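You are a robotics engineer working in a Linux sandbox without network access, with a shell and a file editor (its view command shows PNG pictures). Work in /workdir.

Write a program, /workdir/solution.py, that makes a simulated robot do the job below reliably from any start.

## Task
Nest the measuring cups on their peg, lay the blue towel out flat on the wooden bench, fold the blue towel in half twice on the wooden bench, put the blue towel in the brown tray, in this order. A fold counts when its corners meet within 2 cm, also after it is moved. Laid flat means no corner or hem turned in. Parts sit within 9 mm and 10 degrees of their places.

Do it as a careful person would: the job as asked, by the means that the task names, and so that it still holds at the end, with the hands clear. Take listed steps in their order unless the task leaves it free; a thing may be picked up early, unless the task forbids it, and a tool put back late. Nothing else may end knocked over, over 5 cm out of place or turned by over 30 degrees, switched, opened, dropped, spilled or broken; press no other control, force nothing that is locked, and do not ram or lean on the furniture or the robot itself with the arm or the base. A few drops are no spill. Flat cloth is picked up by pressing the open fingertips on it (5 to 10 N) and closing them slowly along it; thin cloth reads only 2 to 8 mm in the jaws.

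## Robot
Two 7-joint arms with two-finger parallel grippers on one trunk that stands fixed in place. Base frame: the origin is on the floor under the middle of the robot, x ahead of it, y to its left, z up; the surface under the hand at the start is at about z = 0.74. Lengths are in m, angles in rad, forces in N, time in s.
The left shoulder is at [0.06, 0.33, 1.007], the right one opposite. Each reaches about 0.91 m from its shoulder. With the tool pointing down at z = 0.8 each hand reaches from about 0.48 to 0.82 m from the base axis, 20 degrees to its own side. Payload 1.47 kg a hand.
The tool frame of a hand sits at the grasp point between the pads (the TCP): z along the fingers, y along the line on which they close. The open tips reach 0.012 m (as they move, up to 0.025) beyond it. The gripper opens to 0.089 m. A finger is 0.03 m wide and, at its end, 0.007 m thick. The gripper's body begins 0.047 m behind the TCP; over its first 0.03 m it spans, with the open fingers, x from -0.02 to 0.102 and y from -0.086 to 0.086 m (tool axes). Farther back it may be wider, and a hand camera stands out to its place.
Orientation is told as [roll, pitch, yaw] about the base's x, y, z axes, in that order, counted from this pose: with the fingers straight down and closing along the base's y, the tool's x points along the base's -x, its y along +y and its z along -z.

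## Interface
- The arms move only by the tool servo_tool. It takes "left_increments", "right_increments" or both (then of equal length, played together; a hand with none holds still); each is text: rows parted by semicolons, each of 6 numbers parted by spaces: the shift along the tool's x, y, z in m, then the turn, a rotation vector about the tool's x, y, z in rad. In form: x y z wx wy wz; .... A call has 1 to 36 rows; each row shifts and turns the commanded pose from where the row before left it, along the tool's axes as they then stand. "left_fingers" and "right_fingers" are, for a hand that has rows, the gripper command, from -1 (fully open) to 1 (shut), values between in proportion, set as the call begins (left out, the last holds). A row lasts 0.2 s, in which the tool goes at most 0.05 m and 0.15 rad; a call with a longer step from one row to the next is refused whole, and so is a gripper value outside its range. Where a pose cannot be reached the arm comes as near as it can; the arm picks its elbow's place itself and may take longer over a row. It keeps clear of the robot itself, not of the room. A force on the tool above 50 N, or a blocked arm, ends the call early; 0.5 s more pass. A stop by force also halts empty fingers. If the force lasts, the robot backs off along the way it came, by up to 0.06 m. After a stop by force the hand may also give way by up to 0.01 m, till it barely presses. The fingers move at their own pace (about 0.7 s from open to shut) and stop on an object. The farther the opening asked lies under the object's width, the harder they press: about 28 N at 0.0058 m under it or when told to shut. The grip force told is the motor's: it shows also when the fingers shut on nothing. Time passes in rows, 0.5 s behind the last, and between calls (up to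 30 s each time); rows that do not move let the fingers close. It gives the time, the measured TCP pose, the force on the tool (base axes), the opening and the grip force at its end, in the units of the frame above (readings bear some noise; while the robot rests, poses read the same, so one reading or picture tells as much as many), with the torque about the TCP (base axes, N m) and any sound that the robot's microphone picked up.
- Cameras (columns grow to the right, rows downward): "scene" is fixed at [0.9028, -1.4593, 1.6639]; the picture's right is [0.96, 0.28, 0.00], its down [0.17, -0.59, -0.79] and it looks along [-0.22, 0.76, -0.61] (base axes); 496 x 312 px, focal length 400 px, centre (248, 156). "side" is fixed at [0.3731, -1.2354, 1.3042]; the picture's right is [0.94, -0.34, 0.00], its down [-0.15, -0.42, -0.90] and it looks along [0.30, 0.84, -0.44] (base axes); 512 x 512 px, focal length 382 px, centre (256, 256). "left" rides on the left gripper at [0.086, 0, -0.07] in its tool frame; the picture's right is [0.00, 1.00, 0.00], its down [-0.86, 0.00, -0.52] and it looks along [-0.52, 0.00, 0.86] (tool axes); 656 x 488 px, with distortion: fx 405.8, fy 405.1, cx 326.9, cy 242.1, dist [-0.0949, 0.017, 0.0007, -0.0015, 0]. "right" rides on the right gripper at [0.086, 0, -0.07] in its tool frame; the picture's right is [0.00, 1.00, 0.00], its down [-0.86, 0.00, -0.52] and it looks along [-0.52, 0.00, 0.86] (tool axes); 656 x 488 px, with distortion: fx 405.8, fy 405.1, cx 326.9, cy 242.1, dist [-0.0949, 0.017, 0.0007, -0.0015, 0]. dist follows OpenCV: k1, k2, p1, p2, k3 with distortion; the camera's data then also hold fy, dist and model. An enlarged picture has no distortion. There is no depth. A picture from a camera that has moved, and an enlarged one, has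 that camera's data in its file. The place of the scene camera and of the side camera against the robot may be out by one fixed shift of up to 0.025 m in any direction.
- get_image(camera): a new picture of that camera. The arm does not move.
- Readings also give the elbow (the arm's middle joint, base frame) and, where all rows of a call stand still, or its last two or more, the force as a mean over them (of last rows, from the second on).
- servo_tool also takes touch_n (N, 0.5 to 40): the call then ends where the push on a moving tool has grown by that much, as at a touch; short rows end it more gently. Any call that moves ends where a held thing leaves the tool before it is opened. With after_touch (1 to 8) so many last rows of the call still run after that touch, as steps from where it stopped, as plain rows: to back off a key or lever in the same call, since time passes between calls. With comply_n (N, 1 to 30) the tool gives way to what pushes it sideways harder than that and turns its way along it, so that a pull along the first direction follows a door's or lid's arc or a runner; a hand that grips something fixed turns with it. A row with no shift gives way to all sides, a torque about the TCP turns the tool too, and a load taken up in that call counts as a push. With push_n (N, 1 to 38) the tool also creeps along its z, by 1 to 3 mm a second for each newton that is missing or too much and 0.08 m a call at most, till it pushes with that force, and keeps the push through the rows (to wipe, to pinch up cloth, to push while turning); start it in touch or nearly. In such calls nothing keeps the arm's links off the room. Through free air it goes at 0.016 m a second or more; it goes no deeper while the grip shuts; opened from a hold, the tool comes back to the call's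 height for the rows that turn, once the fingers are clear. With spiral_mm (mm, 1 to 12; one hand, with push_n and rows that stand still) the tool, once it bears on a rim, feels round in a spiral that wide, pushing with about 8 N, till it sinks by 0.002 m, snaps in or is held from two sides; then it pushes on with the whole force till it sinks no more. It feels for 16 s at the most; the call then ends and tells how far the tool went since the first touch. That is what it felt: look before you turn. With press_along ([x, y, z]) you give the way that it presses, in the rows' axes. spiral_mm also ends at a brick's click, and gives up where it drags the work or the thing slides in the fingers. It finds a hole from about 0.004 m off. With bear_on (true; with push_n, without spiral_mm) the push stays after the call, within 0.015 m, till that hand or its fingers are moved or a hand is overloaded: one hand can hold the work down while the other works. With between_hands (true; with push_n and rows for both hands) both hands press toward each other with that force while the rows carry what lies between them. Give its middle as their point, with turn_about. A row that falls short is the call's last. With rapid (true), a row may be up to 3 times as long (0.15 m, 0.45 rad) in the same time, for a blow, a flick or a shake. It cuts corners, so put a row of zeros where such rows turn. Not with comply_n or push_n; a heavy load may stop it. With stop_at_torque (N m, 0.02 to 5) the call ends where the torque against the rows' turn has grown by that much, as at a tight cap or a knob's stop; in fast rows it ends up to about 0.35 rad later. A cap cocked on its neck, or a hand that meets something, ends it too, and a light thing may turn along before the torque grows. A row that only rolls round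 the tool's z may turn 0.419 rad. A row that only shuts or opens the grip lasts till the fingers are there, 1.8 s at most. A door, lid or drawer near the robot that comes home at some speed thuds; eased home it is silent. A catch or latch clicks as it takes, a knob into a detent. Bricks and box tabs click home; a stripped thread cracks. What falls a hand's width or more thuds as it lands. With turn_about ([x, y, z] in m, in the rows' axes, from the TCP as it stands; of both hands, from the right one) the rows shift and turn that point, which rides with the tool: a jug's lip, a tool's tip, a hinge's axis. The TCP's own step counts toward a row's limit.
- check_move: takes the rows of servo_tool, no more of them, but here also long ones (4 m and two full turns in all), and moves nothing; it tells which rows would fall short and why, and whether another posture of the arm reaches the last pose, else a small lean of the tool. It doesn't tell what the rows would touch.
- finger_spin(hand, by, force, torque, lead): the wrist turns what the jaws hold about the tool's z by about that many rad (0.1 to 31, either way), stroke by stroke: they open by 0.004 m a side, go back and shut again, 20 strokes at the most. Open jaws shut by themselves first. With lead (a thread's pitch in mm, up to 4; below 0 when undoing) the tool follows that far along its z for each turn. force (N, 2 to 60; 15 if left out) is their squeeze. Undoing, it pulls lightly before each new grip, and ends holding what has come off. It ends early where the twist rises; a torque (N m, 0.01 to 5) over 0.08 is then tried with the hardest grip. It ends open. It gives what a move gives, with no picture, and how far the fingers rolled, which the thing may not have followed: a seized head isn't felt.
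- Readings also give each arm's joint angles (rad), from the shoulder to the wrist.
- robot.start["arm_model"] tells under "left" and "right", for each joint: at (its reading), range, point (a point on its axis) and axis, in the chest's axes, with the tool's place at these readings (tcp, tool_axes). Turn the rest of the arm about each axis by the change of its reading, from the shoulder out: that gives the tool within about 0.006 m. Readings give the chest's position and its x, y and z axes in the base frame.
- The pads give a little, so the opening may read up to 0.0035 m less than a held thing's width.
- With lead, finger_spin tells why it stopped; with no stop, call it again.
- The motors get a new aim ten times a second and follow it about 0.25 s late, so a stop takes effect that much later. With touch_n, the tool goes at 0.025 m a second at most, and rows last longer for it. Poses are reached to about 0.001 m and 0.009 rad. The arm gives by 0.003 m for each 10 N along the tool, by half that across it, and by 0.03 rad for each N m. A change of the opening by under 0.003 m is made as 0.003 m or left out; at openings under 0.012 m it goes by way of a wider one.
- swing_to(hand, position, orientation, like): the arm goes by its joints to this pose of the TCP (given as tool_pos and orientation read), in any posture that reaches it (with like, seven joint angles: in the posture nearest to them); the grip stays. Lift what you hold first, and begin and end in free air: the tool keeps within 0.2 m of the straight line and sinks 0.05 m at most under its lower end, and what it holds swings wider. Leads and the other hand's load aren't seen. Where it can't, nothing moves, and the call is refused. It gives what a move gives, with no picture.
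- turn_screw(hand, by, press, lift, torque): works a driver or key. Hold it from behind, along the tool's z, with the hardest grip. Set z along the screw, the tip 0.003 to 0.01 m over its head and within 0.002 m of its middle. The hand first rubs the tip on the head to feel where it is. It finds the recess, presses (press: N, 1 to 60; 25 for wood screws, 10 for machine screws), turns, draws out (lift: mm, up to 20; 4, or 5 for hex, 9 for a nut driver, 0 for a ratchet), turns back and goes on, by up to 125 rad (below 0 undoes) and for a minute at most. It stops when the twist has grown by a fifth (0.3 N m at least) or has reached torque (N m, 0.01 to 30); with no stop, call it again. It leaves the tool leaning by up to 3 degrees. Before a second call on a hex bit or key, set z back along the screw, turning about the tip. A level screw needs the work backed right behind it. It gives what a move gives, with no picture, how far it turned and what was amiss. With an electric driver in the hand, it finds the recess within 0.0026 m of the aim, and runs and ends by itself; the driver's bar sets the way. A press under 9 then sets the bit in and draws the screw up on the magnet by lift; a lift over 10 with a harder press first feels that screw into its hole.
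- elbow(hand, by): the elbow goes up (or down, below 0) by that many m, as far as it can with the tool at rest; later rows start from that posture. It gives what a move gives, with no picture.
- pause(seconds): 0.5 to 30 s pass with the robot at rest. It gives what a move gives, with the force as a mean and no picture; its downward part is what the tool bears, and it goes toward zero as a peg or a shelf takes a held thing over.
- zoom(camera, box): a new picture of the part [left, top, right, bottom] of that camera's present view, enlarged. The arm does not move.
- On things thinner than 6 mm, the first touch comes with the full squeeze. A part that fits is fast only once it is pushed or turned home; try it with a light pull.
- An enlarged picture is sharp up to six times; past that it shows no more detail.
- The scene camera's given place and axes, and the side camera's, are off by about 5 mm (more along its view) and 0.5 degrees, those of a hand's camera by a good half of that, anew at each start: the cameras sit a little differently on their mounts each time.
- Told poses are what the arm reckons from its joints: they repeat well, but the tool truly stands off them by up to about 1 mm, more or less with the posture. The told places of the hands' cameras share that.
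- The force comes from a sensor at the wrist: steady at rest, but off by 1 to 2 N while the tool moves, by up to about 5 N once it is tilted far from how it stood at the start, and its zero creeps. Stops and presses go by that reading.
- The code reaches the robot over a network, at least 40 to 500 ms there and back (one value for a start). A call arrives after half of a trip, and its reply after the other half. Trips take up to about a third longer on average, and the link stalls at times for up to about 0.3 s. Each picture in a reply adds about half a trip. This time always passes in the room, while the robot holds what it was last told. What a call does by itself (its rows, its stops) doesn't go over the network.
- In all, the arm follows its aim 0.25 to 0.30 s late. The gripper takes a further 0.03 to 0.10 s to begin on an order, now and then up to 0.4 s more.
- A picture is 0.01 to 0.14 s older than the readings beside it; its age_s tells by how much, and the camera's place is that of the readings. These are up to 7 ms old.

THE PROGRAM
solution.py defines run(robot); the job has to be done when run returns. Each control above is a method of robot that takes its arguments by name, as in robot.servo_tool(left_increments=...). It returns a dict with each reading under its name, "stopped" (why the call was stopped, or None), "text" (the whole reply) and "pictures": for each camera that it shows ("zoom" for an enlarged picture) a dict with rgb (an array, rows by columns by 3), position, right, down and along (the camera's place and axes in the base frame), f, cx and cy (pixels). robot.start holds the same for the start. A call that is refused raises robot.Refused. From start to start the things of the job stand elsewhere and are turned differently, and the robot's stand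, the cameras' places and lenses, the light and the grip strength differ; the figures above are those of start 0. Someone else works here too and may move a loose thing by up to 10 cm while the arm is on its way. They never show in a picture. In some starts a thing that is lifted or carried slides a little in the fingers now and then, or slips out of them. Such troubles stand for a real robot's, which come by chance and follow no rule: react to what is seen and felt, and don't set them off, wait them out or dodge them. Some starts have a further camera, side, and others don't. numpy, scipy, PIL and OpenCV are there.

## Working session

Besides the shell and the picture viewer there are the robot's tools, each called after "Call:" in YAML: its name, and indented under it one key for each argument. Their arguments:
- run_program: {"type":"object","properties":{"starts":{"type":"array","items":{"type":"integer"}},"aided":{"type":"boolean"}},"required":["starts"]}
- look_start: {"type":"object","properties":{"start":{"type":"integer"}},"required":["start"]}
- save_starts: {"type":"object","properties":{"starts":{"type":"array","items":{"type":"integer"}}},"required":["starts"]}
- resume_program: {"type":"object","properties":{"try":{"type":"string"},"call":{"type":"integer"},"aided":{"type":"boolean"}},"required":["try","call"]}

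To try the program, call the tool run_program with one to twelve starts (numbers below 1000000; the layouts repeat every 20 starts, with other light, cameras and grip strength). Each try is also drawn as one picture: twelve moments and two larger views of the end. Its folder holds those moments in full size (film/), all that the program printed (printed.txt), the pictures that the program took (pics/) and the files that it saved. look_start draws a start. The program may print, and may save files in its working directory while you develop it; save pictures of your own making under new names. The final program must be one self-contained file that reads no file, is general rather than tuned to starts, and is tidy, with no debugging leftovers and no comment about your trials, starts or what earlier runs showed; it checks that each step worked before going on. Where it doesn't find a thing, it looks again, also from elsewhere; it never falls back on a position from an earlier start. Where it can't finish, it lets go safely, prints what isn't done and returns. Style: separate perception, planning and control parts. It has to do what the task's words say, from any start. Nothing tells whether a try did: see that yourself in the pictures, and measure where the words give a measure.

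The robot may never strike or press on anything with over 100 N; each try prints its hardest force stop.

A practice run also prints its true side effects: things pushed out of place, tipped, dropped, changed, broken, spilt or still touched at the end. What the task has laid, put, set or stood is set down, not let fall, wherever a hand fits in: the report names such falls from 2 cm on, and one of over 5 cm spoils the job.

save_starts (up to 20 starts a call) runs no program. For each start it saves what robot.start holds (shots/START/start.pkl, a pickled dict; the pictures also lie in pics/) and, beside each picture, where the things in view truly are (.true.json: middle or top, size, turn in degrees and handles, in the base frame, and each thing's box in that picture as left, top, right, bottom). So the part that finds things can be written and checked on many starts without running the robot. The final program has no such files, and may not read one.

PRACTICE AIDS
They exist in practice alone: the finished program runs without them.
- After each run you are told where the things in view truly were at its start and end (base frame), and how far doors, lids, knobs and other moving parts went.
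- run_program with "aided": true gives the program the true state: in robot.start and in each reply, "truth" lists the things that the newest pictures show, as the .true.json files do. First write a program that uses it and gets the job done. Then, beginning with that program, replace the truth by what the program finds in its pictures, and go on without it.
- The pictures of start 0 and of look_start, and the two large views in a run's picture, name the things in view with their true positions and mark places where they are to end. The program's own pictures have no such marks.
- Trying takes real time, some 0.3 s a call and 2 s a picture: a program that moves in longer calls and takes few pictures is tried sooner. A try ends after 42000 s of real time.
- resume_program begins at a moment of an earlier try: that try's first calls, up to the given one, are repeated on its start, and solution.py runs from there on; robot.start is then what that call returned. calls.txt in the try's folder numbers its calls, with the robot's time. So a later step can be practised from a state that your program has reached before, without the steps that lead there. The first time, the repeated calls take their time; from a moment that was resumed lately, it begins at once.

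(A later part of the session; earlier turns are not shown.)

```bash
cd /workdir; cat src/70_toweljob.py
```

```text
# ----------------------------------------------------------------------------
# Control: handling cloth
# ----------------------------------------------------------------------------
TWO_LAYERS = 0.0034  # the jaws stand wider than this on a ridge of two layers


class ClothHands:
    """Looks at the towel, pinches it and carries it; held tells which hand has which pinch."""

    def __init__(self, arms, eyes, scene):
        self.arms, self.eyes, self.scene, self.models = arms, eyes, scene, arms.model
        self.held = {}

    def tips(self, hand):
        return self.arms.pose(hand).apply(SHUT_TIPS)

    def span(self):
        return float(np.linalg.norm(self.tips("left") - self.tips("right")))

    def view(self, target):
        """A view from over a point of the bench."""
        self.arms.lift(HANDS)
        self.arms.reach({"right": overhead(self.models["right"], target), "left": rest_pose("left")},
                        {hand: FULL_OPENING for hand in HANDS})
        view = self.eyes.look("right")
        view.hide(self.scene.parts)
        return view

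    def look(self, target):
        """A map of the towel about a point, from a second place too if a part is out of sight."""
        views = [self.view(target)]
        towel = TowelMap(views, self.scene)
        if towel.found and len(towel.hidden()) > 60:
            towel = TowelMap(views + [self.view((towel.hidden().mean(0) + towel.middle) / 2)], self.scene)
        record(self, towel)  # DBG
        return towel

    def curls(self, quad):
        """For the near and then the far corners of the flat towel, how much of the tip is raised or turned in."""
        curls = []
        for ends in ((1, 2), (0, 3)):
            self.arms.reach({hand: sidelong(self.models[hand], quad.corners[k]) for hand, k in zip(HANDS, ends)})
            curls += [quad.shortfall(k, [self.eyes.look(hand)], ANY_CLOTH) for hand, k in zip(HANDS, ends)]
        tell_curls(self, quad, curls)  # DBG
        return curls

    def lane_is_covered(self):
        """Whether the fixed camera shows the towel lying well up the lane."""
        view = self.eyes.overview(Rectangle(self.scene.in_lane(0.54), 0.0, (0.1, 0.2)))
        return cloth_share(view, Rectangle(self.scene.in_lane(0.24), 0.0, (0.08, 0.22))) > 0.5

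    def has(self, hand):
        return hand in self.held and self.arms.opening(hand) > 0.0007

    def holds(self):
        return all(self.has(hand) for hand in self.held)

    def is_clean(self, hand, thinnest=0.0018, thickest=0.008):
        """Whether the jaws hold a plain ridge; a thinner or a bunched one may slip out."""
        return thinnest < self.arms.opening(hand) < thickest

    def hover(self, pinches):
        """Brings the open fingertips low over the cloth; False if the hands do not get there."""
        goals = {hand: rest_pose(hand) for hand in ("right", "left")}
        goals.update({pinch.hand: pinch.pose.moved(0.11 * UP) for pinch in pinches})
        return self.arms.reach(goals, {pinch.hand: pinch.opening for pinch in pinches})

    def set_on(self, pinches, push):
        """Presses the open fingertips on the cloth."""
        self.arms.follow({pinch.hand: [pinch.pose.moved(0.04 * UP)] for pinch in pinches}, speed=0.12,
                         openings={pinch.hand: pinch.opening for pinch in pinches})
        self.arms.follow({pinch.hand: [pinch.pose.moved(0.007 * UP)] for pinch in pinches}, speed=0.06)
        self.bear({pinch.hand: pinch.opening for pinch in pinches}, push)
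        self.held.update({pinch.hand: pinch for pinch in pinches})

    def bear(self, openings, push):
        """Lets hands that stand just over the cloth sink till each bears on it."""
        for _ in range(4):
            self.arms.grip(openings, rows=4, push_n=push)
            if min(self.arms.force(hand)[2] for hand in openings) > 0.65 * push:
                break

    def gather(self, pinches):
        """Presses the open fingertips on the cloth and shuts them slowly along it."""
        self.set_on(pinches, 8)
        for opening in (0.037, 0.028, 0.019, 0.012):
            self.arms.grip({pinch.hand: opening for pinch in pinches}, push_n=8)
        self.arms.grip({pinch.hand: 0.0 for pinch in pinches}, rows=3, push_n=3)

    def pinch(self, pinches):
        """Pinches the cloth with one hand or two; True if every hand has some."""
        if not self.hover(pinches):
            log('  not reached')  # DBG
            return False
        self.gather(pinches)
        self.arms.shift({pinch.hand: 0.012 * UP for pinch in pinches}, speed=0.1)
        log('  PINCH', {pinch.hand: self.arms.opening(pinch.hand) for pinch in pinches}, [self.arms.state[pinch.hand + '_gripper_force'] for pinch in pinches])  # DBG
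        return self.holds()

    def lower(self, height, shift=(0.0, 0.0), **options):
        """Brings the hands that hold down to this height over the bench."""
        return self.arms.shift({hand: at_height(shift, min(BENCH_Z + height - self.tips(hand)[2], 0.0)) for hand in self.held}, **options)

    def let_go(self, opening=0.035):
        """Opens the hands that hold and lifts them; what they hold up is set down first."""
        if self.held:
            if max(self.tips(hand)[2] for hand in self.held) > BENCH_Z + 0.06:
                self.lower(0.11)
                self.lower(0.02, touch_n=4)
            self.arms.grip({hand: opening for hand in self.held})
            self.arms.lift(self.held)
        self.held = {}

    def set_down(self):
        """Lets go over the bench, so that nothing can slide into the gap."""
        short = max([self.scene.edge - self.tips(hand)[0] for hand in self.held], default=0.0)
        if short > 0:
            self.arms.shift({hand: np.array([short + 0.08, 0.0, 0.01]) for hand in self.held}, speed=0.1)
        self.let_go()

    def run_through(self, stations, **options):
        """Carries the cloth through these poses, on past a stop where it slips from a hand; True if they get there."""
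        def distance(station):
            return max(self.arms.pose(hand).distance_to(pose) for hand, pose in station.items())

        for _ in range(3):
            self.arms.follow({hand: [station[hand] for station in stations] for hand in stations[0]}, **options)
            if "left the tool" not in (self.arms.state["stopped"] or ""):
                break
            stations = stations[stations.index(min(stations, key=distance)) + 1:] or stations[-1:]
        return distance(stations[-1]) < 0.04

    def stretch(self, longest):
        """Draws the towel taut between the hands; gives the span."""
        apart = unit(self.tips("left") - self.tips("right"))
        self.arms.shift({hand: SIDE[hand] * apart * (longest - self.span()) / 2 for hand in HANDS}, speed=0.025, touch_n=3)
        log('  SPAN', round(self.span(), 3), 'of', round(longest, 3), self.arms.force('left'), self.arms.force('right'))  # DBG
        self.arms.robot.towel()  # DBG
        return self.span()


# ----------------------------------------------------------------------------
# Control: laying the towel flat
# ----------------------------------------------------------------------------
class Spreading:
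    """Lifts the towel by two spots of an edge and lays it down the lane; each go shows more, the last a whole hem."""

    def __init__(self, hands, folded):
        self.hands, self.arms, self.scene, self.models = hands, hands.arms, hands.scene, hands.models
        self.missed = []  # the spots at which pinches have got nothing since the towel was last laid
        self.hems = []  # the hems that are still to be smoothed: True for the far one
        self.retries = 0  # how often it has been taken up again though it lay spread
        self.shares = [1.0, 1.0] if folded else []  # how much of it has shown before each go

    def is_done(self, towel):
        """Whether the towel lies flat and free; the measures are eased a little after several retries."""
        slack = max(0.002 * (self.retries - 3), 0.0)
        return (not self.hems and towel.quad.is_flat(min(slack, 0.01)) and self.scene.tray.gap(towel.outline).min() > 0
                and max(self.hands.curls(towel.quad)) < 0.015 + slack)

    def step(self, towel):
        """One go at the towel."""
        if self.hems and (towel.quad.has_far_hem() if self.hems[0] else towel.quad.is_flat(0.01)):
            return self.smooth(towel.quad, self.hems.pop(0))
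        self.hems, self.shares = [], self.shares + [towel.share]
        wish = ("far", "near", "edge")[self.retries % 3] if towel.is_spread else "near"
        t = time.time()  # DBG
        plan = len(self.missed) < 6 and plan_spread(self.models, self.scene, towel, self.missed, wish)
        tell_plan(self, towel, plan, time.time() - t)  # DBG
        pair, lift = plan or (plan_single(self.models, self.scene, towel, self.missed), None)
        if pair and self.take(pair):
            self.retries += towel.is_spread
            thickness = [self.arms.opening(pinch.hand) for pinch in pair]
            if not lift or self.is_stuck() and np.ptp(thickness) > 0.001:
                self.trail(pair[np.argmin(thickness)])
            else:
                self.spread(pair, lift, towel.share > 0.62)
        self.hands.set_down()

    def is_stuck(self):
        """Whether it has stayed doubled up through two goes; then the thicker of two pinches would keep it so."""
        return len(self.shares) > 2 and self.shares[-1] < min(1.15 * self.shares[-3], 0.56)

    def take(self, pinches):
        """Pinches the cloth and notes where that fails."""
        taken = self.hands.pinch(pinches)
        self.missed = [] if taken else self.missed + [pinch.hold.spot for pinch in pinches if not self.hands.has(pinch.hand)]
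        return taken

    def trail(self, pinch):
        """Hangs the towel from one hand and draws it out in the lane."""
        hand, other = pinch.hand, OTHER[pinch.hand]
        log('ACTION trail', hand)  # DBG
        if self.hands.held.pop(other, None):
            self.arms.grip({other: PINCH})
            self.arms.lift([other], 1.0)
            self.arms.travel({other: rest_pose(other)})
        way = [{hand: holding_pose(self.models[hand], *point, (0.0, -SIDE[hand]))} for point in plan_trail(self.scene)]
        self.arms.shift({hand: 0.2 * UP})
        self.arms.travel(way[0])
        self.arms.pause(1.0)
        self.hands.run_through(way[1:], speed=0.2)
        self.shares = []

    def spread(self, pair, lift, was_open):
        """Hangs the towel from two pinches and lays it down.

        A hem is let go beyond the bench's edge, which later wipes it flat, if enough cloth lies on the bench to bear it.
        """
        hands, inset = self.hands, FLAP + PINCH / 2
        if not hands.run_through(lift):
            return
        span = hands.stretch(TOWEL_WIDTH - 2 * INSET * is_hem(pair)) - 0.002 if hands.holds() else hands.span()
        span = min(span, self.scene.lane_width - 0.07)
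        bed = plan_bed(self.scene, pair, span)
        body, depth = trails_away(pair) * bed.axes[0], bed.size[0]
        if is_hem(pair) and hands.holds():
            way = plan_laying(self.models, pair, span, bed, bed.middle + 0.21 * body, self.scene.over_gap, -0.5 * body)
            if hands.run_through(way, speed=0.2) and (was_open and hands.holds() or hands.lane_is_covered()):
                tell_cover(hands, was_open)  # DBG
                self.hems = [True, False]
                hands.let_go()
        elif hands.run_through(plan_laying(self.models, pair, span, bed, bed.middle + (depth / 2 + 0.03) * body,
                                           bed.middle - (depth / 2 - inset) * body), speed=0.2):
            hands.lower(0.004, (FLAP + 0.006) * body, speed=0.06)
            self.arms.grip({hand: 0.0 for hand in HANDS}, rows=2, push_n=6)
            self.arms.shift({hand: at_height(-(FLAP + 0.012) * body, 0.0) for hand in HANDS}, speed=0.06, push_n=6)

    def smooth(self, quad, far):
        """Strokes both corners of a hem flat and draws them into place under the fingertips."""
        arms, shut = self.arms, {hand: 0.0 for hand in HANDS}
        moves = plan_smoothing(self.models, self.scene, quad, far)
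        log('ACTION smooth', 'far' if far else 'near', [np.round(m[2][:2] * 1000) for m in moves.values()])  # DBG
        if arms.reach({hand: pose.moved(0.09 * UP - 0.035 * out) for hand, (pose, out, _) in moves.items()}, shut):
            arms.follow({hand: [pose.moved(0.03 * UP - 0.035 * out), pose.moved(0.007 * UP - 0.035 * out), pose.moved(0.007 * UP)]
                         for hand, (pose, out, _) in moves.items()}, speed=0.1)
            self.hands.bear(shut, 5)
            arms.shift({hand: shift for hand, (_, _, shift) in moves.items()}, speed=0.05, push_n=5)
        self.arms.lift(HANDS)


# ----------------------------------------------------------------------------
# Control: folding the towel and putting it away
# ----------------------------------------------------------------------------
class Folding:
    """Folds the towel by lifting it along its middle and laying it down doubled; then draws it into the tray."""

    def __init__(self, hands):
        self.hands, self.arms, self.scene, self.models = hands, hands.arms, hands.scene, hands.models

    @staticmethod
    def pair(ends, insets, sides, openings):
        """Pinches at both ends of a line, the left hand's first."""
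        line = unit(ends[1] - ends[0])
        return [Pinch(hand, ClothHold(end + SIDE[hand] * inset * line, SIDE[hand] * line, normal(line)), side, opening)
                for hand, end, inset, side, opening in zip(HANDS, ends, insets, sides, openings)]

    def first(self, quad):
        """Folds the flat towel; like the next steps, it gives the place where the towel should then lie."""
        log('ACTION fold1')  # DBG
        pair = self.pair(quad.middles[[0, 2]], (INSET, INSET), (1, 1), (PINCH, PINCH))
        if self.hands.pinch(pair) and all(self.hands.is_clean(hand) for hand in HANDS):
            self.lay(pair, TOWEL_LENGTH / 2, 0.055)
        self.hands.set_down()
        return self.scene.in_lane(0.055 + TOWEL_LENGTH / 4)

    def second(self, quad):
        """Lifts the first fold at its middle, which raises both layers into a ridge that the other hand clasps."""
        hands, arms = self.hands, self.arms
        log('ACTION fold2')  # DBG
        closed, loose = pair = self.pair(quad.middles[[3, 1]] + [0.0, 0.0015], (0.013, 0.03), (-1, 1), (PINCH, 0.085))
        if hands.hover(pair):
            arms.follow({pinch.hand: [pinch.pose.moved(0.05 * UP)] for pinch in pair}, speed=0.12)
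            measure(hands, pair, 'before')  # DBG
            if any(self.gather(closed) for _ in range(3)):
                arms.shift({closed.hand: at_height(0.018 * closed.hold.along, 0.08)}, speed=0.1)
                shot(hands, 'tent', ['right'])  # DBG
                measure(hands, pair, 'tent')  # DBG
                if any(self.clasp(loose, height) for height in (0.007, 0.012, 0.017)) and hands.holds():
                    shot(hands, 'both', ['right'])  # DBG
                    measure(hands, pair, 'both')  # DBG
                    self.lay(pair, TOWEL_WIDTH / 2, 0.14)
        hands.set_down()
        return self.scene.in_lane(0.14 + TOWEL_WIDTH / 4)

    def gather(self, pinch):
        """Pinches both layers, after spreading what the last pinch has gathered."""
        if pinch.hand in self.hands.held:
            self.arms.grip({pinch.hand: pinch.opening}, push_n=3)
        self.hands.gather([pinch])
        log('  CLOSED', self.arms.opening(pinch.hand))  # DBG
        return self.hands.is_clean(pinch.hand, TWO_LAYERS)

    def clasp(self, pinch, height):
        """Shuts the fingers on a standing ridge, with their tips so high over the bench."""
        self.arms.move(pinch.hand, tips_pose(pinch.hold.spot, height, pinch.side * pinch.hold.along), pinch.opening, speed=0.1)
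        self.hands.held[pinch.hand] = pinch
        for opening, rows in ((0.05, 1), (0.02, 1), (0.0, 2)):
            self.arms.grip({pinch.hand: opening}, rows=rows)
        log('  CLASP', self.arms.opening(pinch.hand))  # DBG
        return self.hands.is_clean(pinch.hand, TWO_LAYERS, 0.0058)

    def lay(self, pair, length, tail):
        """Lifts the pinched towel and lays it down doubled, so long, with its ends so far from the bench's edge."""
        hands, way = self.hands, self.scene.bed.axes[0]
        drop, span = length - PINCH / 2, hands.span() - 0.003
        middle, across = (pair[0].hold.spot + pair[1].hold.spot) / 2, heading(pair[1].hold.along)
        stations = plan_doubling(self.models, self.scene, pair, span, drop, tail + drop)
        lift = [station(self.models, pair, middle, height, span, across) for height in (0.09, drop + 0.04)]
        halfway = station(self.models, pair, (middle + self.scene.over_gap) / 2, drop + 0.04, span, (across + np.pi / 2) / 2, -0.2 * way)
        if hands.run_through(lift, speed=0.12) and hands.holds() and hands.run_through([halfway, stations[0]], speed=0.12):
            self.arms.pause(1.0)
            cycles(self, pair, span, drop, tail + drop)  # DBG
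            peek(hands, 'hang')  # DBG
            if hands.holds() and hands.run_through(stations[1:], speed=0.1):
                peek(hands, 'laid')  # DBG
                self.arms.grip({hand: 0.04 for hand in HANDS})
                self.arms.shift({hand: at_height(0.035 * way, 0.01) for hand in HANDS}, speed=0.08)
                hands.let_go(0.04)

    def put_away(self, quad):
        """Scoops up the middle of the last fold and draws the towel after it into the tray."""
        hands, arms, tray = self.hands, self.arms, self.scene.tray
        edge = unit(quad.corners[0] - quad.corners[3])
        way = -normal(edge)
        pinch = Pinch("right", ClothHold(quad.middles[3] - 0.0075 * way, edge, -way), 1, 0.045, -0.22 * way)
        log('ACTION carry', pinch.hold.spot, way)  # DBG
        if hands.hover([pinch]):
            hands.set_on([pinch], 5)
            for opening, rows in ((0.03, 1), (0.016, 1), (0.0, 3)):
                shift = at_height(-np.cos(pinch.lean) * way * (arms.opening("right") - opening) / 2, 0.0)
                arms.follow({"right": [arms.aim["right"].moved(shift)] * rows}, openings={"right": opening}, push_n=5)
            arms.shift({"right": 0.02 * UP}, speed=0.1)
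            log('  SCOOP', arms.opening('right'))  # DBG
            shot(hands, 'scooped', ['right'])  # DBG
            if hands.is_clean("right"):
                hands.run_through([{"right": pinch.carried(self.models["right"], xy, height, angle + np.pi / 2, -0.3 * direction(angle))}
                                   for xy, height, angle in plan_drag(hands.tips("right")[:2], way, tray)], speed=0.08)
                peek(hands, 'dragged')  # DBG
                arms.grip({"right": 0.03})
                arms.shift({"right": at_height(-0.012 * tray.axes[1], 0.015)}, speed=0.08)
        hands.let_go(0.03)
        return tray.middle


class TowelJob:
    """Takes the towel through its steps and looks at each result; where one has gone wrong it begins anew."""

    ATTEMPTS, GOES = 6, 40
    TRAY_SEARCH = [(0.45, -0.45), (0.65, -0.35), (0.35, -0.25), (0.5, -0.65)]

    def __init__(self, hands):
        self.hands, self.arms, self.scene = hands, hands.arms, hands.scene
        self.folding = Folding(hands)
        self.done = 0  # how many of the four steps stand
        self.shoved = 0.0  # how far the tray has been pushed to the left

    def run(self):
        for attempt in range(self.ATTEMPTS):
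            self.clear_lane()
            log('ATTEMPT', attempt, 'lane %.3f width %.3f' % (self.scene.lane, self.scene.lane_width), self.scene.bed.middle, self.scene.bed.angle)  # DBG
            self.attempt(0.001 * attempt)
            if self.done in (0, 4):
                break
        if self.shoved:
            self.shove(-self.shoved)

    def attempt(self, slack):
        """Goes through the steps as far as they work; one that leaves the towel's shape as it was is tried again."""
        steps = [self.folding.first, self.folding.second, self.put_away]
        towel, failures = self.lay_flat(), 0
        self.done = int(towel is not None)
        top_hem = towel and towel.near_hem()
        while towel and self.done < 4 and failures < 3:
            FOLDED[0] = self.done  # DBG
            towel = self.find(steps[self.done - 1](towel.quad))
            if towel: check(self, towel, top_hem, self.stage(towel, top_hem, slack))  # DBG
            stage = self.stage(towel, top_hem, slack) if towel else 0
            stage = forced(self, stage, slack)  # DBG
            if stage == self.done + 1:
                self.done += 1
            elif stage == self.done:
                failures += 1
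            else:
                break

    @staticmethod
    def stage(towel, top_hem, slack):
        """How many steps the towel's shape shows to be done, with so much slack in the measures.

        The hems differ in colour, so the top layer's shows whether its corners meet those under it.
        """
        def meet(corners, within):
            return max(quad.shortfall(k, towel.views, top_hem) for k in corners) < within + slack

        quad = towel.quad
        if quad.is_quarter(slack + 0.004, turned=True) and meet([1], 0.018) and towel.tray_around() > 0.8:
            return 4
        if quad.is_quarter(slack) and meet([2], 0.015):
            return 3
        if quad.is_half(slack) and meet([1, 2], 0.015):
            return 2
        return int(quad.is_flat(slack))

    def lay_flat(self):
        """The map of the towel once it lies flat, or None."""
        spreading = Spreading(self.hands, folded=self.done > 0)
        FOLDED[0] = 0  # DBG
        for _ in range(self.GOES):
            towel = self.find(self.scene.bed.middle)
            if towel and towel.is_spread: corner_errors(self.arms.robot, towel.quad)  # DBG
            if not towel or spreading.is_done(towel):
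                return towel
            spreading.step(towel)
        return None

    def put_away(self, quad):
        return self.folding.put_away(quad) if self.find_tray() else quad.corners.mean(0)

    def find(self, target):
        """A map of the towel, which is sought about this point first; None if it is nowhere on the bench."""
        for place in [target, self.scene.bed.middle, self.scene.tray.middle, (0.7, self.scene.lane), (0.35, self.scene.lane)]:
            towel = self.hands.look(np.asarray(place))
            if towel.found:
                return towel
        return None

    def find_tray(self):
        tray = self.hands.eyes.seek("right", find_tray, [self.scene.tray.middle] + self.TRAY_SEARCH)
        if tray:
            log('TRAY', tray.middle, round(tray.angle, 3), tray_truth(self.arms.robot))  # DBG
            self.scene.note_tray(tray)
        return tray is not None

    def clear_lane(self):
        """Pushes the tray aside for the while if the lane is too narrow."""
        for _ in range(2):
            if self.scene.lane_width < LANE - 0.012:
                before = self.scene.tray.middle[1]
                self.shove(self.scene.lane_width - LANE - 0.015)
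                self.find_tray()
                self.shoved += self.scene.tray.middle[1] - before

    def shove(self, by):
        start, end = plan_shove(self.arms.model["right"], self.scene.tray, by)
        log('ACTION shove', by)  # DBG
        if self.arms.reach({"right": start.moved(0.1 * UP)}, {"right": FULL_OPENING}):
            self.arms.move("right", start.moved(0.035 * UP))
            if self.arms.move("right", start, touch_n=5):
                self.arms.move("right", end, touch_n=15)
                self.arms.move("right", self.arms.aim["right"].toward(start, 0.1))
        self.arms.lift(["right"])
```

```bash
cd /workdir; cat src/37_towel.py src/44_plan_towel.py src/90_run.py
```

```text
# ----------------------------------------------------------------------------
# Perception: the towel
# ----------------------------------------------------------------------------
TOWEL_LENGTH, TOWEL_WIDTH, CLOTH_Z = 0.45, 0.336, BENCH_Z + 0.002
BLUE, PALE, BARE = range(3)
CLOTH_SHADES = {BLUE: ("blue",), PALE: ("white", "grey")}
ANY_CLOTH = CLOTH_SHADES[BLUE] + CLOTH_SHADES[PALE]
# The stripes run along the short edges; these are the bands on both sides of each of the two hems.
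HEM_BANDS = {"blue": [(-0.015, 0.0, BARE), (0.0, 0.019, BLUE), (0.019, 0.041, PALE), (0.041, 0.063, PALE)],
             "white": [(-0.015, 0.0, BARE), (0.0, 0.021, PALE), (0.021, 0.0435, BLUE), (0.0435, 0.064, PALE)]}
SURE = 0.72  # the score from which a corner counts as recognised


class Corner:
    """A corner of the towel, with the ways along its long edge and along its hem, and how well it shows.

    Its place is where the two edges would meet; gap tells how much of the tip is curled or turned in.
    """

    def __init__(self, place, inward, along, hem=None, score=0.0, gap=0.0):
        self.place, self.inward, self.along, self.hem, self.score, self.gap = place, inward, along, hem, score, gap

    def at(self, inward, along):
        return self.place + inward * self.inward + along * self.along


@lru_cache(maxsize=None)
def corner_patches(hem):
    """The patches of one colour along both edges of a corner, short of its tip, as (points, colour)."""
    def patch(inward, along):
        return np.dstack(np.meshgrid(np.linspace(*inward, 4), np.linspace(*along, 4))).reshape(-1, 2)

    patches = [(patch((near + 0.003, far - 0.003), along), colour) for near, far, colour in HEM_BANDS[hem]
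               for along in ((0.04, 0.06), (0.07, 0.095))]
    patches += [(patch((0.047, 0.06), (0.002, 0.016)), PALE), (patch((0.035, 0.06), (-0.012, -0.002)), BARE),
                (patch((-0.012, 0.025), (-0.015, -0.006)), BARE)]
    return np.array([points for points, _ in patches]), np.array([colour for _, colour in patches])


class TowelMap:
    """The towel seen from above: the colours of the bench's cells and the towel's outline among them."""

    def __init__(self, views, scene):
        self.grid, self.views = Grid(0.002, (0.16, -0.76), (1.04, 0.5)), views
        blue, pale, count = self.grid.likeness(views, CLOTH_Z, *CLOTH_SHADES.values())
        self.seen, possible = count > 0, scene.may_be_cloth(self.grid.xy)
        blue, pale = blue * possible, pale * possible
        self.colours = np.dstack([blue, pale, np.clip(self.seen - blue - pale, 0, 1)]).astype(np.float32)
        cloth = cv2.morphologyEx((blue + pale > 0.5).astype(np.uint8), cv2.MORPH_OPEN, np.ones((3, 3), np.uint8))
        _, labels = cv2.connectedComponents(cloth)
        stripes = np.bincount(labels.ravel(), ((blue > 0.6) & (cloth > 0)).ravel())
        self.found = stripes.max() * self.grid.step ** 2 > 0.0008
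        self.mask = np.zeros_like(cloth)
        if self.found:
            contour = max(cv2.findContours((labels == stripes.argmax()).astype(np.uint8), cv2.RETR_EXTERNAL,
                                           cv2.CHAIN_APPROX_NONE)[0], key=len)
            cv2.fillPoly(self.mask, [contour], 1)
            self.outline = self.grid.points(contour[:, 0])
            self.points = self.grid.xy[self.mask > 0]
            self.middle, self.share = self.points.mean(0), len(self.points) * self.grid.step ** 2 / (TOWEL_LENGTH * TOWEL_WIDTH)
            self.is_spread = self.share > 0.85

    def colours_at(self, points):
        cells = self.grid.cells(points)
        return sample(self.colours, cells.reshape(len(cells), -1, 2)).reshape(cells.shape[:-1] + (3,))

    def gap_to(self, point):
        return float(np.linalg.norm(self.outline - point, axis=1).min())

    def covers(self, points):
        """For each point, from 0 to 1, whether it lies on the towel."""
        return sample(self.mask.astype(np.float32), self.grid.cells(points)[None])[0]

    def chord(self, start, end):
        """The length of the cloth on the line through two points."""
        way = unit(end - start)
        return 0.001 * float(self.covers(start + np.arange(-0.04, (end - start) @ way + 0.04, 0.001)[:, None] * way).sum())

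    @cached_property
    def tips(self):
        """The points at which the outline juts out, the sharpest first, each with the way into the cloth."""
        radius, tips = 0.025, []
        near = [self.points[np.linalg.norm(self.points - point, axis=1) < radius] for point in self.outline[::2]]
        shares = np.array([len(points) for points in near]) * self.grid.step ** 2 / (np.pi * radius ** 2)
        for k in np.argsort(shares):
            point = self.outline[2 * k]
            if shares[k] < 0.46 and all(np.linalg.norm(point - other) > radius for other, _ in tips):
                tips.append((point, unit(near[k].mean(0) - point)))
        return tips

    def match_corner(self, guess, hem, reach, twist):
        """The corner with this hem that shows best within reach and twist of a guess."""
        patches, colours = corner_patches(hem)
        shifts = np.dstack(np.meshgrid(*[np.linspace(-reach, reach, 7)] * 2)).reshape(-1, 2)
        frames = np.array([[guess.inward, guess.along] @ turn(-angle * UP)[:2, :2]
                           for angle in np.linspace(-twist, twist, 11)])
        points = guess.place + shifts[:, None, None, None] + (patches @ frames[:, None])
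        shown = self.colours_at(points.reshape((-1,) + points.shape[2:])).mean(2)[:, np.arange(len(colours)), colours]
        best = (shown.mean(1) + 0.3 * shown.min(1)).argmax()
        place = guess.place + shifts[best // len(frames)]
        return Corner(place, *frames[best % len(frames)], hem, float(shown[best].min()), self.gap_to(place))

    @cached_property
    def corners(self):
        """The corners that are recognised at the tips of the outline, the best first."""
        found, corners = [], []
        for point, way in self.tips:
            edges = unit(way + normal(way)), unit(way - normal(way))
            for order, hem in product((1, -1), HEM_BANDS):
                corner = Corner(point - 0.006 * way, *edges[::order])
                for reach, twist in ((0.024, 0.55), (0.008, 0.12), (0.003, 0.04)):
                    corner = self.match_corner(corner, hem, reach, twist)
                found.append(corner)
        for corner in sorted(found, key=lambda corner: 8 * corner.gap - corner.score):
            sure = corner.score > (SURE if corner.gap < 0.018 else 0.93) and corner.gap < 0.026
            if sure and all(np.linalg.norm(corner.place - other.place) > 0.035 for other in corners):
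                corners.append(corner)
        return corners

    def traces(self, point):
        """The outline from near a point on, in both senses, each with 1 if the cloth lies to its left, else -1."""
        run = np.roll(self.outline, -np.linalg.norm(self.outline - point, axis=1).argmin(), 0)
        sense = np.sign(cv2.contourArea(run.astype(np.float32), oriented=True))
        return (run, sense), (run[::-1], -sense)

    @cached_property
    def quad(self):
        return Quad(self)

    def hidden(self):
        """The points of the outline beyond which the views show nothing."""
        beside = cv2.dilate((~self.seen).astype(np.uint8), np.ones((9, 9), np.uint8))
        return self.grid.xy[(beside > 0) & (self.mask > 0)]

    def near_hem(self):
        """The shades of the flat towel's near hem."""
        corners = self.quad.corners
        colours = self.colours_at(np.linspace(*(0.98 * corners[[1, 2]] + 0.02 * corners[[0, 3]]), 30)).mean(0)
        return CLOTH_SHADES[BLUE if colours[BLUE] > colours[PALE] else PALE]

    def tray_around(self):
        """The share of the outline beyond which the tray shows."""
        brown, _ = self.grid.likeness(self.views, CLOTH_Z, ("brown",))
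        inner, outer = (cv2.dilate(self.mask, np.ones((size, size), np.uint8)) for size in (5, 9))
        return float((brown[outer > inner] > 0.5).mean())


class Quad:
    """The four straight edges that fit the towel's outline.

    The corners are the far left, near left, near right and far right one; the sides left, near, right and far.
    """

    def __init__(self, towel):
        middle, size, angle = cv2.minAreaRect(towel.outline.astype(np.float32))
        turns = int(np.round(angle / 90))
        frame = Rectangle(middle, np.radians(angle - 90 * turns), np.roll(size, turns))
        local, lines = frame.local(towel.outline), []
        for axis, sign in ((0, 1), (1, 1), (0, -1), (1, -1)):
            edge = (np.abs(local[:, 1 - axis]) < 0.42 * frame.size[1 - axis]) & (sign * local[:, axis] > 0)
            points = towel.outline[edge] if edge.sum() > 5 else towel.outline
            line = cv2.fitLine(points.astype(np.float32), cv2.DIST_L1, 0, 1e-4, 1e-3).ravel()
            out = normal(line[:2]) * np.sign(sign * normal(line[:2]) @ frame.axes[axis])
            lines.append(np.r_[out, out @ line[2:] + towel.grid.step / 2])
        pairs = np.stack([lines, np.roll(lines, -1, 0)], 1)
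        self.corners = np.array([np.linalg.lstsq(pair[:, :2], pair[:, 2], rcond=None)[0] for pair in pairs])
        self.sides = np.linalg.norm(self.corners - np.roll(self.corners, -1, 0), axis=1)
        self.middles = (self.corners + np.roll(self.corners, -1, 0)) / 2
        self.gaps = np.array([towel.gap_to(corner) for corner in self.corners])
        self.lengths = [towel.chord(*ends) for ends in np.linspace(self.corners[[0, 1]], self.corners[[3, 2]], 12)[1:-1]]
        self.widths = [towel.chord(*ends) for ends in np.linspace(self.corners[[0, 3]], self.corners[[1, 2]], 12)[1:-1]]

    def matches(self, length, width, under, over, gap):
        """Whether it is a full rectangle of this length (outward from the robot) and width, with no corner missing."""
        errors = np.r_[np.subtract(self.lengths, length), np.subtract(self.widths, width)]
        return -under < errors.min() and errors.max() < over and self.gaps.max() < gap

    def is_flat(self, slack=0.0):
        return self.matches(TOWEL_LENGTH, TOWEL_WIDTH, 0.011 + 2 * slack, 0.02, 0.012 + slack)

    def is_half(self, slack=0.0):
        return self.matches(TOWEL_LENGTH / 2, TOWEL_WIDTH, 0.01 + slack, 0.015 + slack, 0.013 + slack)

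    def is_quarter(self, slack=0.0, turned=False):
        sides = (TOWEL_WIDTH / 2, TOWEL_LENGTH / 2)[::-1 if turned else 1]
        return self.matches(*sides, 0.01 + slack, 0.016 + slack, 0.0125 + slack)

    def shortfall(self, k, views, shades):
        """By how much, up to 0.03 m, cloth of these shades stays short of a corner in the views."""
        corner = self.corners[k]
        grid, edges = Grid(0.001, corner - 0.04, corner + 0.04), self.corners[[k - 1, (k + 1) % 4]] - corner
        inside = np.all((grid.xy - corner) @ edges.T > -0.004 * np.linalg.norm(edges, axis=1), axis=-1)
        own = (grid.likeness(views, CLOTH_Z, shades)[0] > 0.5) & inside
        patches = cv2.morphologyEx(own.astype(np.uint8), cv2.MORPH_OPEN, np.ones((7, 7), np.uint8))
        return float(np.linalg.norm(grid.xy[patches > 0] - corner, axis=1).min(initial=0.03))

    def has_far_hem(self):
        return abs(self.sides[3] - TOWEL_WIDTH) < 0.06 and min(self.sides[[0, 2]]) > 0.27 and max(self.gaps[[0, 3]]) < 0.06

    def hems(self):
        """The pairs of corners at the ends of those sides that are as long as a hem, the neatest first."""
        pairs = []
        for k in np.flatnonzero(np.abs(self.sides - TOWEL_WIDTH) < 0.03):
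            ends = [(k, k - 1, (k + 1) % 4), ((k + 1) % 4, (k + 2) % 4, k)]
            pairs.append([Corner(self.corners[at], *(unit(self.corners[other] - self.corners[at]) for other in others),
                                 "any", 1.0, self.gaps[at]) for at, *others in ends])
        return sorted((pair for pair in pairs if max(corner.gap for corner in pair) < 0.045),
                      key=lambda pair: sum(corner.gap for corner in pair))


def hem_pairs(corners):
    """The pairs of corners that may be the two ends of one hem."""
    for first, second in combinations(corners, 2):
        apart = second.place - first.place
        facing = min(first.along @ unit(apart), -second.along @ unit(apart)) > 0.8 and np.linalg.norm(apart) > 0.24
        clear = min(first.score, second.score) > 0.92 and max(first.gap, second.gap) < 0.008
        if first.hem == second.hem and np.linalg.norm(apart) < TOWEL_WIDTH + 0.015 and (facing or clear):
            yield first, second


def cloth_share(view, place):
    """The share of a rectangle of the bench in which a view shows the towel."""
    grid = Grid(0.005, place.middle - 0.2, place.middle + 0.2)
    cloth, count = grid.likeness([view], CLOTH_Z, ANY_CLOTH)
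    shown = (place.gap(grid.xy) < 0) & (count > 0)
    return (cloth[shown] > 0.5).sum() / max(shown.sum(), 1)


# ----------------------------------------------------------------------------
# Planning: the towel
# ----------------------------------------------------------------------------
PINCH = 0.046  # the jaws gather so much cloth
FLAP = 0.022  # and so much is left beyond them at an edge
INSET = 0.02  # the jaws' middle lies so far from the cloth's edge at their side
HANG = 0.52  # the height from which the towel hangs clear of the bench
STAND_FRONT = 0.16  # between the robot's stand and the bench is a gap, into which cloth can hang
LANE = 0.4  # the width that the towel and the hands need between the tray and the cups
SHUT_TIPS = np.array([0.0, 0.0, tip_reach(0.0)])


class Scene:
    """What stands around the towel, and the free lane between the tray and the cups."""

    def __init__(self, edge, tray, board, cups):
        self.edge, self.board, self.cups = edge, board, cups
        self.parts = [part for cup in cups for part in cup.parts()]
        self.beside = np.concatenate([board.border()] + [(part[::3, None] + circle(0.015, 0.0, count=4)).reshape(-1, 3)[:, :2]
                                                         for part in self.parts])
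        self.note_tray(tray)

    def note_tray(self, tray):
        """Keeps the tray's place, and lays out the lane and in it the bed on which the towel is to lie."""
        self.tray, self.obstacles = tray, np.r_[tray.border(), self.beside]
        right, left = tray.corners()[:, 1].max(), self.beside[:, 1].min()
        self.lane, self.lane_width = (left + right) / 2, left - right
        self.bed = self.place(Rectangle((self.edge + 0.04 + TOWEL_LENGTH / 2, self.lane + 0.04), 0.0,
                                        (TOWEL_LENGTH + 0.04, TOWEL_WIDTH)), np.linspace(-0.1, 0.1, 9))
        self.over_gap = self.in_lane(max(-0.05, STAND_FRONT + 0.018 - self.edge))

    def in_lane(self, distance):
        """The point of the bed's middle line that lies so far from the bench's edge."""
        return self.bed.at([(self.edge - self.bed.middle[0]) / self.bed.axes[0, 0] + distance, 0.0])

    def may_be_cloth(self, xy):
        return (xy[..., 0] > self.edge) & (self.board.gap(xy) > 0.004)
< truncated lines 268-368 >
...ld(run[end] + (FLAP + PINCH / 2) * inward, along, inward)


def hold_pairs(towel):
    """The pairs of holds by which the towel may be spread, each with its drawback, the most promising first.

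    Two corners of a hem lay it flat. A corner and a spot on one of its edges bring the other edge to light.
    """
    pairs = []
    for pair in (towel.quad.hems() if towel.is_spread else []) + list(hem_pairs(towel.corners)):
        gaps = [corner.gap for corner in pair]
        deeper = np.clip(1.5 * (max(gaps) - 0.016), 0.0, 0.022)
        pairs.append((8 * sum(gaps) - 1.0,
                      [corner_hold(corner.at(deeper, 0.0), corner.along, corner.inward, TOWEL_LENGTH) for corner in pair]))
    for corner in towel.corners:
        for run, sense in towel.traces(corner.place):
            on_hem = (run[20] - run[0]) @ (corner.along - corner.inward) > 0
            first = (corner_hold(corner.place, corner.along, corner.inward, TOWEL_LENGTH) if on_hem else
                     corner_hold(corner.place, corner.inward, corner.along, TOWEL_WIDTH))
            pairs += [(drawback + 0.35 * on_hem + 8 * corner.gap, [first, second])
                      for drawback, second in edge_holds(run, sense, 0.3 if on_hem else 0.27)]
    for rank, (point, _) in enumerate(towel.tips[:5]):
        for run, sense in towel.traces(point):
            along = unit(run[25] - run[0])
            first = ClothHold(point + 0.025 * along + 0.035 * sense * normal(along), along, sense * normal(along))
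            pairs += [(drawback + 0.8 + 0.05 * rank, [first, second]) for drawback, second in edge_holds(run, sense, 0.3)]
    off_cloth = [sum(1 - towel.covers(hold.pads()).mean() for hold in pair) for _, pair in pairs]
    return sorted(((drawback + 1.5 * off, pair) for (drawback, pair), off in zip(pairs, off_cloth)), key=lambda entry: entry[0])


def pinches(model, hand, scene, hold):
    """The ways in which a hand can take a hold, the easiest first."""
    outward, options = hold.along * np.sign(hold.along @ direction(model.azimuth(hold.spot))), []
    for side in (1, -1):
        for lean in (0.0, 0.07, 0.15, -0.15, 0.3, -0.3):
            pinch = Pinch(hand, hold, side, PINCH, lean * outward, scene.floor(hold.spot))
            strain = model.strain(pinch.pose)
            if strain < 0.99:
                tips = pinch.pose.apply([[0, 0.03, 0], [0, -0.03, 0]])
                points = pinch.pose.moved(0.004 * UP).apply(hand_points(PINCH))
                if scene.room(points) > 0.002 and tips[:, 0].min() > scene.edge - 0.005:
                    options.append((max(strain, 0.6) + 2 * abs(lean), pinch))
                break
    return [pinch for _, pinch in sorted(options, key=lambda option: option[0])]


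def station(models, pair, xy, height, span, across, lean=np.zeros(2)):
    """Poses for two hands that hold an edge straight across a point, the left hand at that heading from it."""
    return {pinch.hand: pinch.carried(models[pinch.hand], xy + SIDE[pinch.hand] * span / 2 * direction(across), height,
                                      heading(-SIDE[pinch.hand] * direction(across)), lean) for pinch in pair}


def trails_away(pair):
    """1 if the cloth is to trail from the hands away from the robot, -1 if toward it."""
    return 1 if is_hem(pair) or sum(pinch.face() * (1 + pinch.hold.depth) for pinch in pair) > 0 else -1


def is_hem(pair):
    return all(pinch.hold.depth for pinch in pair)


def plan_bed(scene, pair, span):
    """Where the cloth is laid; if one corner is held, so that both hands reach the edge which comes to light."""
    if is_hem(pair):
        return Rectangle(scene.bed.middle, scene.bed.angle, (TOWEL_LENGTH, TOWEL_WIDTH))
    angle = float(np.clip(3 * scene.lane - 0.05, -0.45, -0.15)) * (pair[1].hold.depth > 0)
    depth = min(max([TOWEL_WIDTH] + [pinch.hold.depth for pinch in pair]), 0.38)
    return scene.place(Rectangle((0.335 + 0.45 * depth, scene.lane), angle, (depth, span + 0.1)), [angle])


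def plan_hoist(models, scene, pair):
    """Poses by which two pinches are lifted and brought across the lane with no twist in the edge; None if too tight."""
    left, right = (pinch.hold.spot for pinch in pair)
    middle, span, across = (left + right) / 2, np.linalg.norm(left - right), heading(left - right)
    goal = np.array([0.55 if trails_away(pair) > 0 else 0.38, scene.bed.middle[1]])
    swing = wrap(heading(scene.bed.axes[1]) - across)
    stations, wrists = [{pinch.hand: pinch.pose for pinch in pair}], []
    for share, rise in ((0.0, 0.22), (0.3, 0.45), (0.65, 0.75), (1.0, 1.0)):
        line = direction(across + share * swing) * (span - share * max(span - 0.26, 0.0))
        stations.append({})
        for pinch in pair:
            side, along = SIDE[pinch.hand], heading(pinch.hold.along)
            along += share * (swing + wrap(heading(side * (right - left)) - along))
            stations[-1][pinch.hand] = pinch.carried(models[pinch.hand], middle + share * (goal - middle) + side * line / 2,
                                                     rise * HANG, along)
    for poses in stations:
        if clearance(models, poses) < 0.012 or max(models[hand].strain(poses[hand]) for hand in HANDS) > 1.0:
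            return None
        wrists.append([models[hand].posture(poses[hand])[6] for hand in HANDS])
    return stations[1:] if np.abs(np.diff(wrists, axis=0)).max() < np.pi else None


def plan_pair(models, scene, holds):
    """Pinches for the left and the right hand on two holds and the poses by which they lift them; or None."""
    for left, right in sorted((holds, holds[::-1]), key=lambda pair: pair[1].spot[1] - pair[0].spot[1]):
        if left.spot[1] > right.spot[1] - 0.08:
            for pair in product(pinches(models["left"], "left", scene, left), pinches(models["right"], "right", scene, right)):
                lift = plan_hoist(models, scene, pair)
                if lift:
                    return pair, lift
    return None


def plan_spread(models, scene, towel, missed, wish):
    """The best plan for a pair of holds, or None. Pinches that lean or lie where others have missed are less sure.

    The wish is for the "near" hem, for the "far" one, which turns the towel over, or for an "edge", which turns it round.
    """
    best, least = None, np.inf
    for drawback, holds in hold_pairs(towel)[:30]:
        drawback += 1.5 * (wish == "edge" and all(hold.depth for hold in holds))
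        drawback += 0.5 * sum(np.linalg.norm(hold.spot - spot) < 0.025 for hold in holds for spot in missed)
        plan = drawback < least and plan_pair(models, scene, holds)
        if plan:
            far = sum(pinch.face() for pinch in plan[0]) < 0
            cost = drawback + sum(pinch.lean for pinch in plan[0]) + 0.5 * (is_hem(plan[0]) and far != (wish == "far"))
            if cost < least:
                best, least = plan, cost
    if best: best[0][0].cost = least  # DBG
    return best


def plan_single(models, scene, towel, missed):
    """A list with one pinch for either hand, at a tip of the towel or else at its middle; empty if there is none."""
    holds = [ClothHold(point + (FLAP + PINCH / 2) * way, normal(way), way) for point, way in towel.tips]
    holds += [ClothHold(towel.middle, normal(way), way) for way in np.eye(2)]
    holds.sort(key=lambda hold: sum(np.linalg.norm(hold.spot - spot) < 0.025 for spot in missed))
    return next(([pinch] for hold in holds for hand in (HANDS if hold.spot[1] > -0.05 else HANDS[::-1])
                 for pinch in pinches(models[hand], hand, scene, hold)), [])


def plan_laying(models, pair, span, bed, start, end, lean=np.zeros(2)):
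    """Poses by which hanging cloth is laid down in a bed; it first touches at a flat slant."""
    drop, across = bed.size[0] - FLAP - PINCH / 2, heading(bed.axes[1])
    for start in np.linspace(start, bed.middle, 12):
        stations = [station(models, pair, start + along * (end - start), height, span, across, along ** 3 * lean)
                    for along, height in ((0.0, HANG - 0.03), (0.06, drop), (0.3, 0.8 * drop), (0.7, 0.35 * drop), (1.0, 0.03))]
        if all(models[hand].strain(poses[hand], wrist=False) < 1.0 for poses in stations[:3] for hand in HANDS):
            break
    return stations


def plan_smoothing(models, scene, quad, far):
    """For each hand, the pose in which it presses its corner of the far or the near hem, and how it draws it from there.

    The far hem is drawn till the whole towel is on the bench; the near one is only set square.
    """
    way = unit(quad.middles[3] - quad.middles[1])
    hem, outward = (quad.middles[3], way) if far else (quad.middles[1], -way)
    pull = scene.edge + 0.04 + TOWEL_LENGTH - hem[0] if far else 0.005
    ends, moves = [0, 3] if far else [1, 2], {}
    narrow = quad.sides[1 + 2 * far] - 1.2 * np.maximum(quad.gaps[ends] - 0.018, 0.0).sum() < 0.315
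    for hand, k in zip(HANDS, ends):
        aside = SIDE[hand] * normal(way)
        spot = quad.corners[k] - (0.01 + max(quad.gaps[k] - 0.018, 0.0)) * (outward + 1.2 * aside)
        shift = hem + pull * outward + min(TOWEL_WIDTH, quad.sides[1 + 2 * far] + 0.04) / 2 * aside - quad.corners[k]
        end = holding_pose(models[hand], spot + shift, 0.0, way if narrow else -aside)
        moves[hand] = (end.moved(at_height(-shift, 0.0)), at_height(outward + 0.6 * aside, 0.0), at_height(shift, 0.0))
    return moves


def plan_trail(scene):
    """Points and heights along which one hand draws the hanging towel out in the lane."""
    return [(np.array([x, scene.lane]), height) for x, height in ((0.3, 0.56), (0.33, 0.5), (0.48, 0.36), (0.72, 0.05))]


def plan_doubling(models, scene, pair, span, drop, end):
    """Poses by which doubled cloth is let down into the gap and drawn over the bench's edge, which wipes its ends flat."""
    way, square = scene.bed.axes[0], np.pi / 2
    return [station(models, pair, point, height, span, across, -lean * way) for point, height, across, lean in (
        (scene.over_gap, drop + 0.04, square, 0.45), (scene.over_gap, 0.05, square, 0.45),
        (scene.in_lane(0.05), 0.04, square, 0.4), (scene.in_lane(end - 0.03), 0.03, square + scene.bed.angle, 0.35),
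        (scene.in_lane(end), 0.014, square + scene.bed.angle, 0.35))]


def plan_drag(spot, way, tray):
    """Points, heights and headings by which the folded towel is turned and drawn, fold first, over the rim into the tray."""
    into, pivot = -tray.axes[1], spot - 0.12 * way
    path = [(pivot + 0.12 * direction(angle), 0.035, angle)
            for angle in heading(way) + np.linspace(0.0, wrap(heading(into) - heading(way)), 7)[1:]]
    start, end = path[-1][0], tray.middle + (TOWEL_WIDTH / 4 - 0.02) * into
    lead, t = np.linalg.norm(end - start) / 3 * into, np.linspace(0, 1, 11)[1:, None]
    points = np.hstack([(1 - t) ** 3, 3 * t * (1 - t) ** 2, 3 * t * t * (1 - t), t ** 3]) @ [start, start + 0.3 * lead, end - 1.6 * lead, end]
    path += [(point, 0.0, heading(into)) for point in points]
    past_rim = [tray.size[1] / 2 - tray.local(point)[1] for point, _, _ in path]
    heights = np.interp(past_rim, (-0.14, -0.06, 0.03, 0.12, past_rim[-1]), (0.035, 0.085, 0.085, 0.045, 0.024))
    return [(point, height, angle) for (point, _, angle), height in zip(path, heights)]


def plan_shove(model, tray, by):
    """Poses of the open fingertips before the tray's right wall and after they have pushed it so far to the left."""
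    way = np.sign(by) * tray.axes[1]
    touch = tray.at([0.0, 0.003 - tray.size[1] / 2]) - 0.018 * way
    ways = [[tips_pose(xy, 0.017, side * way, opening=FULL_OPENING) for xy in (touch - 0.02 * way, touch + [0.0, by])]
            for side in (1, -1)]
    return min(ways, key=lambda poses: max(model.strain(pose) for pose in poses))


# ----------------------------------------------------------------------------
# The job
# ----------------------------------------------------------------------------
def survey(arms, eyes):
    """Each hand looks over its half of the bench from three sides, which also calibrates its camera."""
    shots = {hand: [eyes.shoot(hand)] for hand in HANDS}
    for around, lean in ((-1.6, 0.0), (0.0, 0.37), (1.6, 0.0)):
        arms.travel({hand: plan_view(arms.model[hand], np.array([0.53, 0.32 * SIDE[hand], BENCH_Z + 0.03]), 0.5,
                                     around * SIDE[hand], lean) for hand in HANDS})
        for hand in HANDS:
            shots[hand].append(eyes.shoot(hand))
    return {hand: eyes.calibrate(hand, shots[hand])[1:] for hand in HANDS}


class Job:
    """The whole job, each step only after the one before has worked."""

    STEPS = ("nest the measuring cups", "lay the towel flat", "fold the towel in half", "fold it in half again",
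             "put the towel in the tray")
    BOARD_SEARCH = [(0.45, 0.3), (0.65, 0.3), (0.45, 0.5)]

    def __init__(self, robot):
        self.arms = Arms(robot)
        self.eyes = Eyes(self.arms)
        self.cups, self.towel = None, None

    def run(self):
        views = survey(self.arms, self.eyes)
        self.cups = CupJob(self.arms, self.eyes, views["left"])
        edge, tray = find_bench_edge(views["left"] + views["right"]), find_tray(views["right"])
        self.arms.reach({"right": rest_pose("right")})
        if SKIP_CUPS(self): self.cups.run = lambda: True  # DBG
        if not self.cups.run():
            return
        log('CUPS True')  # DBG
        board = self.cups.board or self.eyes.seek("left", find_board, self.BOARD_SEARCH)
        tray = self.eyes.seek("right", find_tray, ([tray.middle] if tray else []) + TowelJob.TRAY_SEARCH)
        if board and tray:
            log('TRAY', tray.middle, round(tray.angle, 3), tray_truth(self.arms.robot))  # DBG
            scene = Scene(edge, tray, board, [cup for cup in self.cups.cups.values() if cup])
            log('SCENE edge %.3f lane %.3f' % (edge, scene.lane), scene.bed.middle, scene.bed.angle)  # DBG
            self.towel = TowelJob(ClothHands(self.arms, self.eyes, scene))
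            self.towel.run()

    def withdraw(self):
        """Sets down what is still held and takes the hands clear."""
        if self.cups and self.cups.hold:
            self.cups.set_down(self.cups.held)
        if self.towel:
            self.towel.hands.set_down()
        self.arms.lift(HANDS)
        self.arms.reach({hand: rest_pose(hand) for hand in HANDS})

    def undone(self):
        nested = self.cups is not None and len(self.cups.nested) == len(INNER_CUPS)
        return self.STEPS[nested + (self.towel.done if self.towel else 0):]


def run(robot):
    robot = Spy(robot)  # DBG
    job = Job(robot)
    for part in (job.run, job.withdraw):
        try:
            part()
        except robot.Refused as refusal:
            print("The robot refused a move:", refusal)
    print("Not done: " + ", ".join(job.undone()) + "." if job.undone() else "The job is done.")
    log('END', job.undone(), 't=%.0f' % robot.t)  # DBG
```

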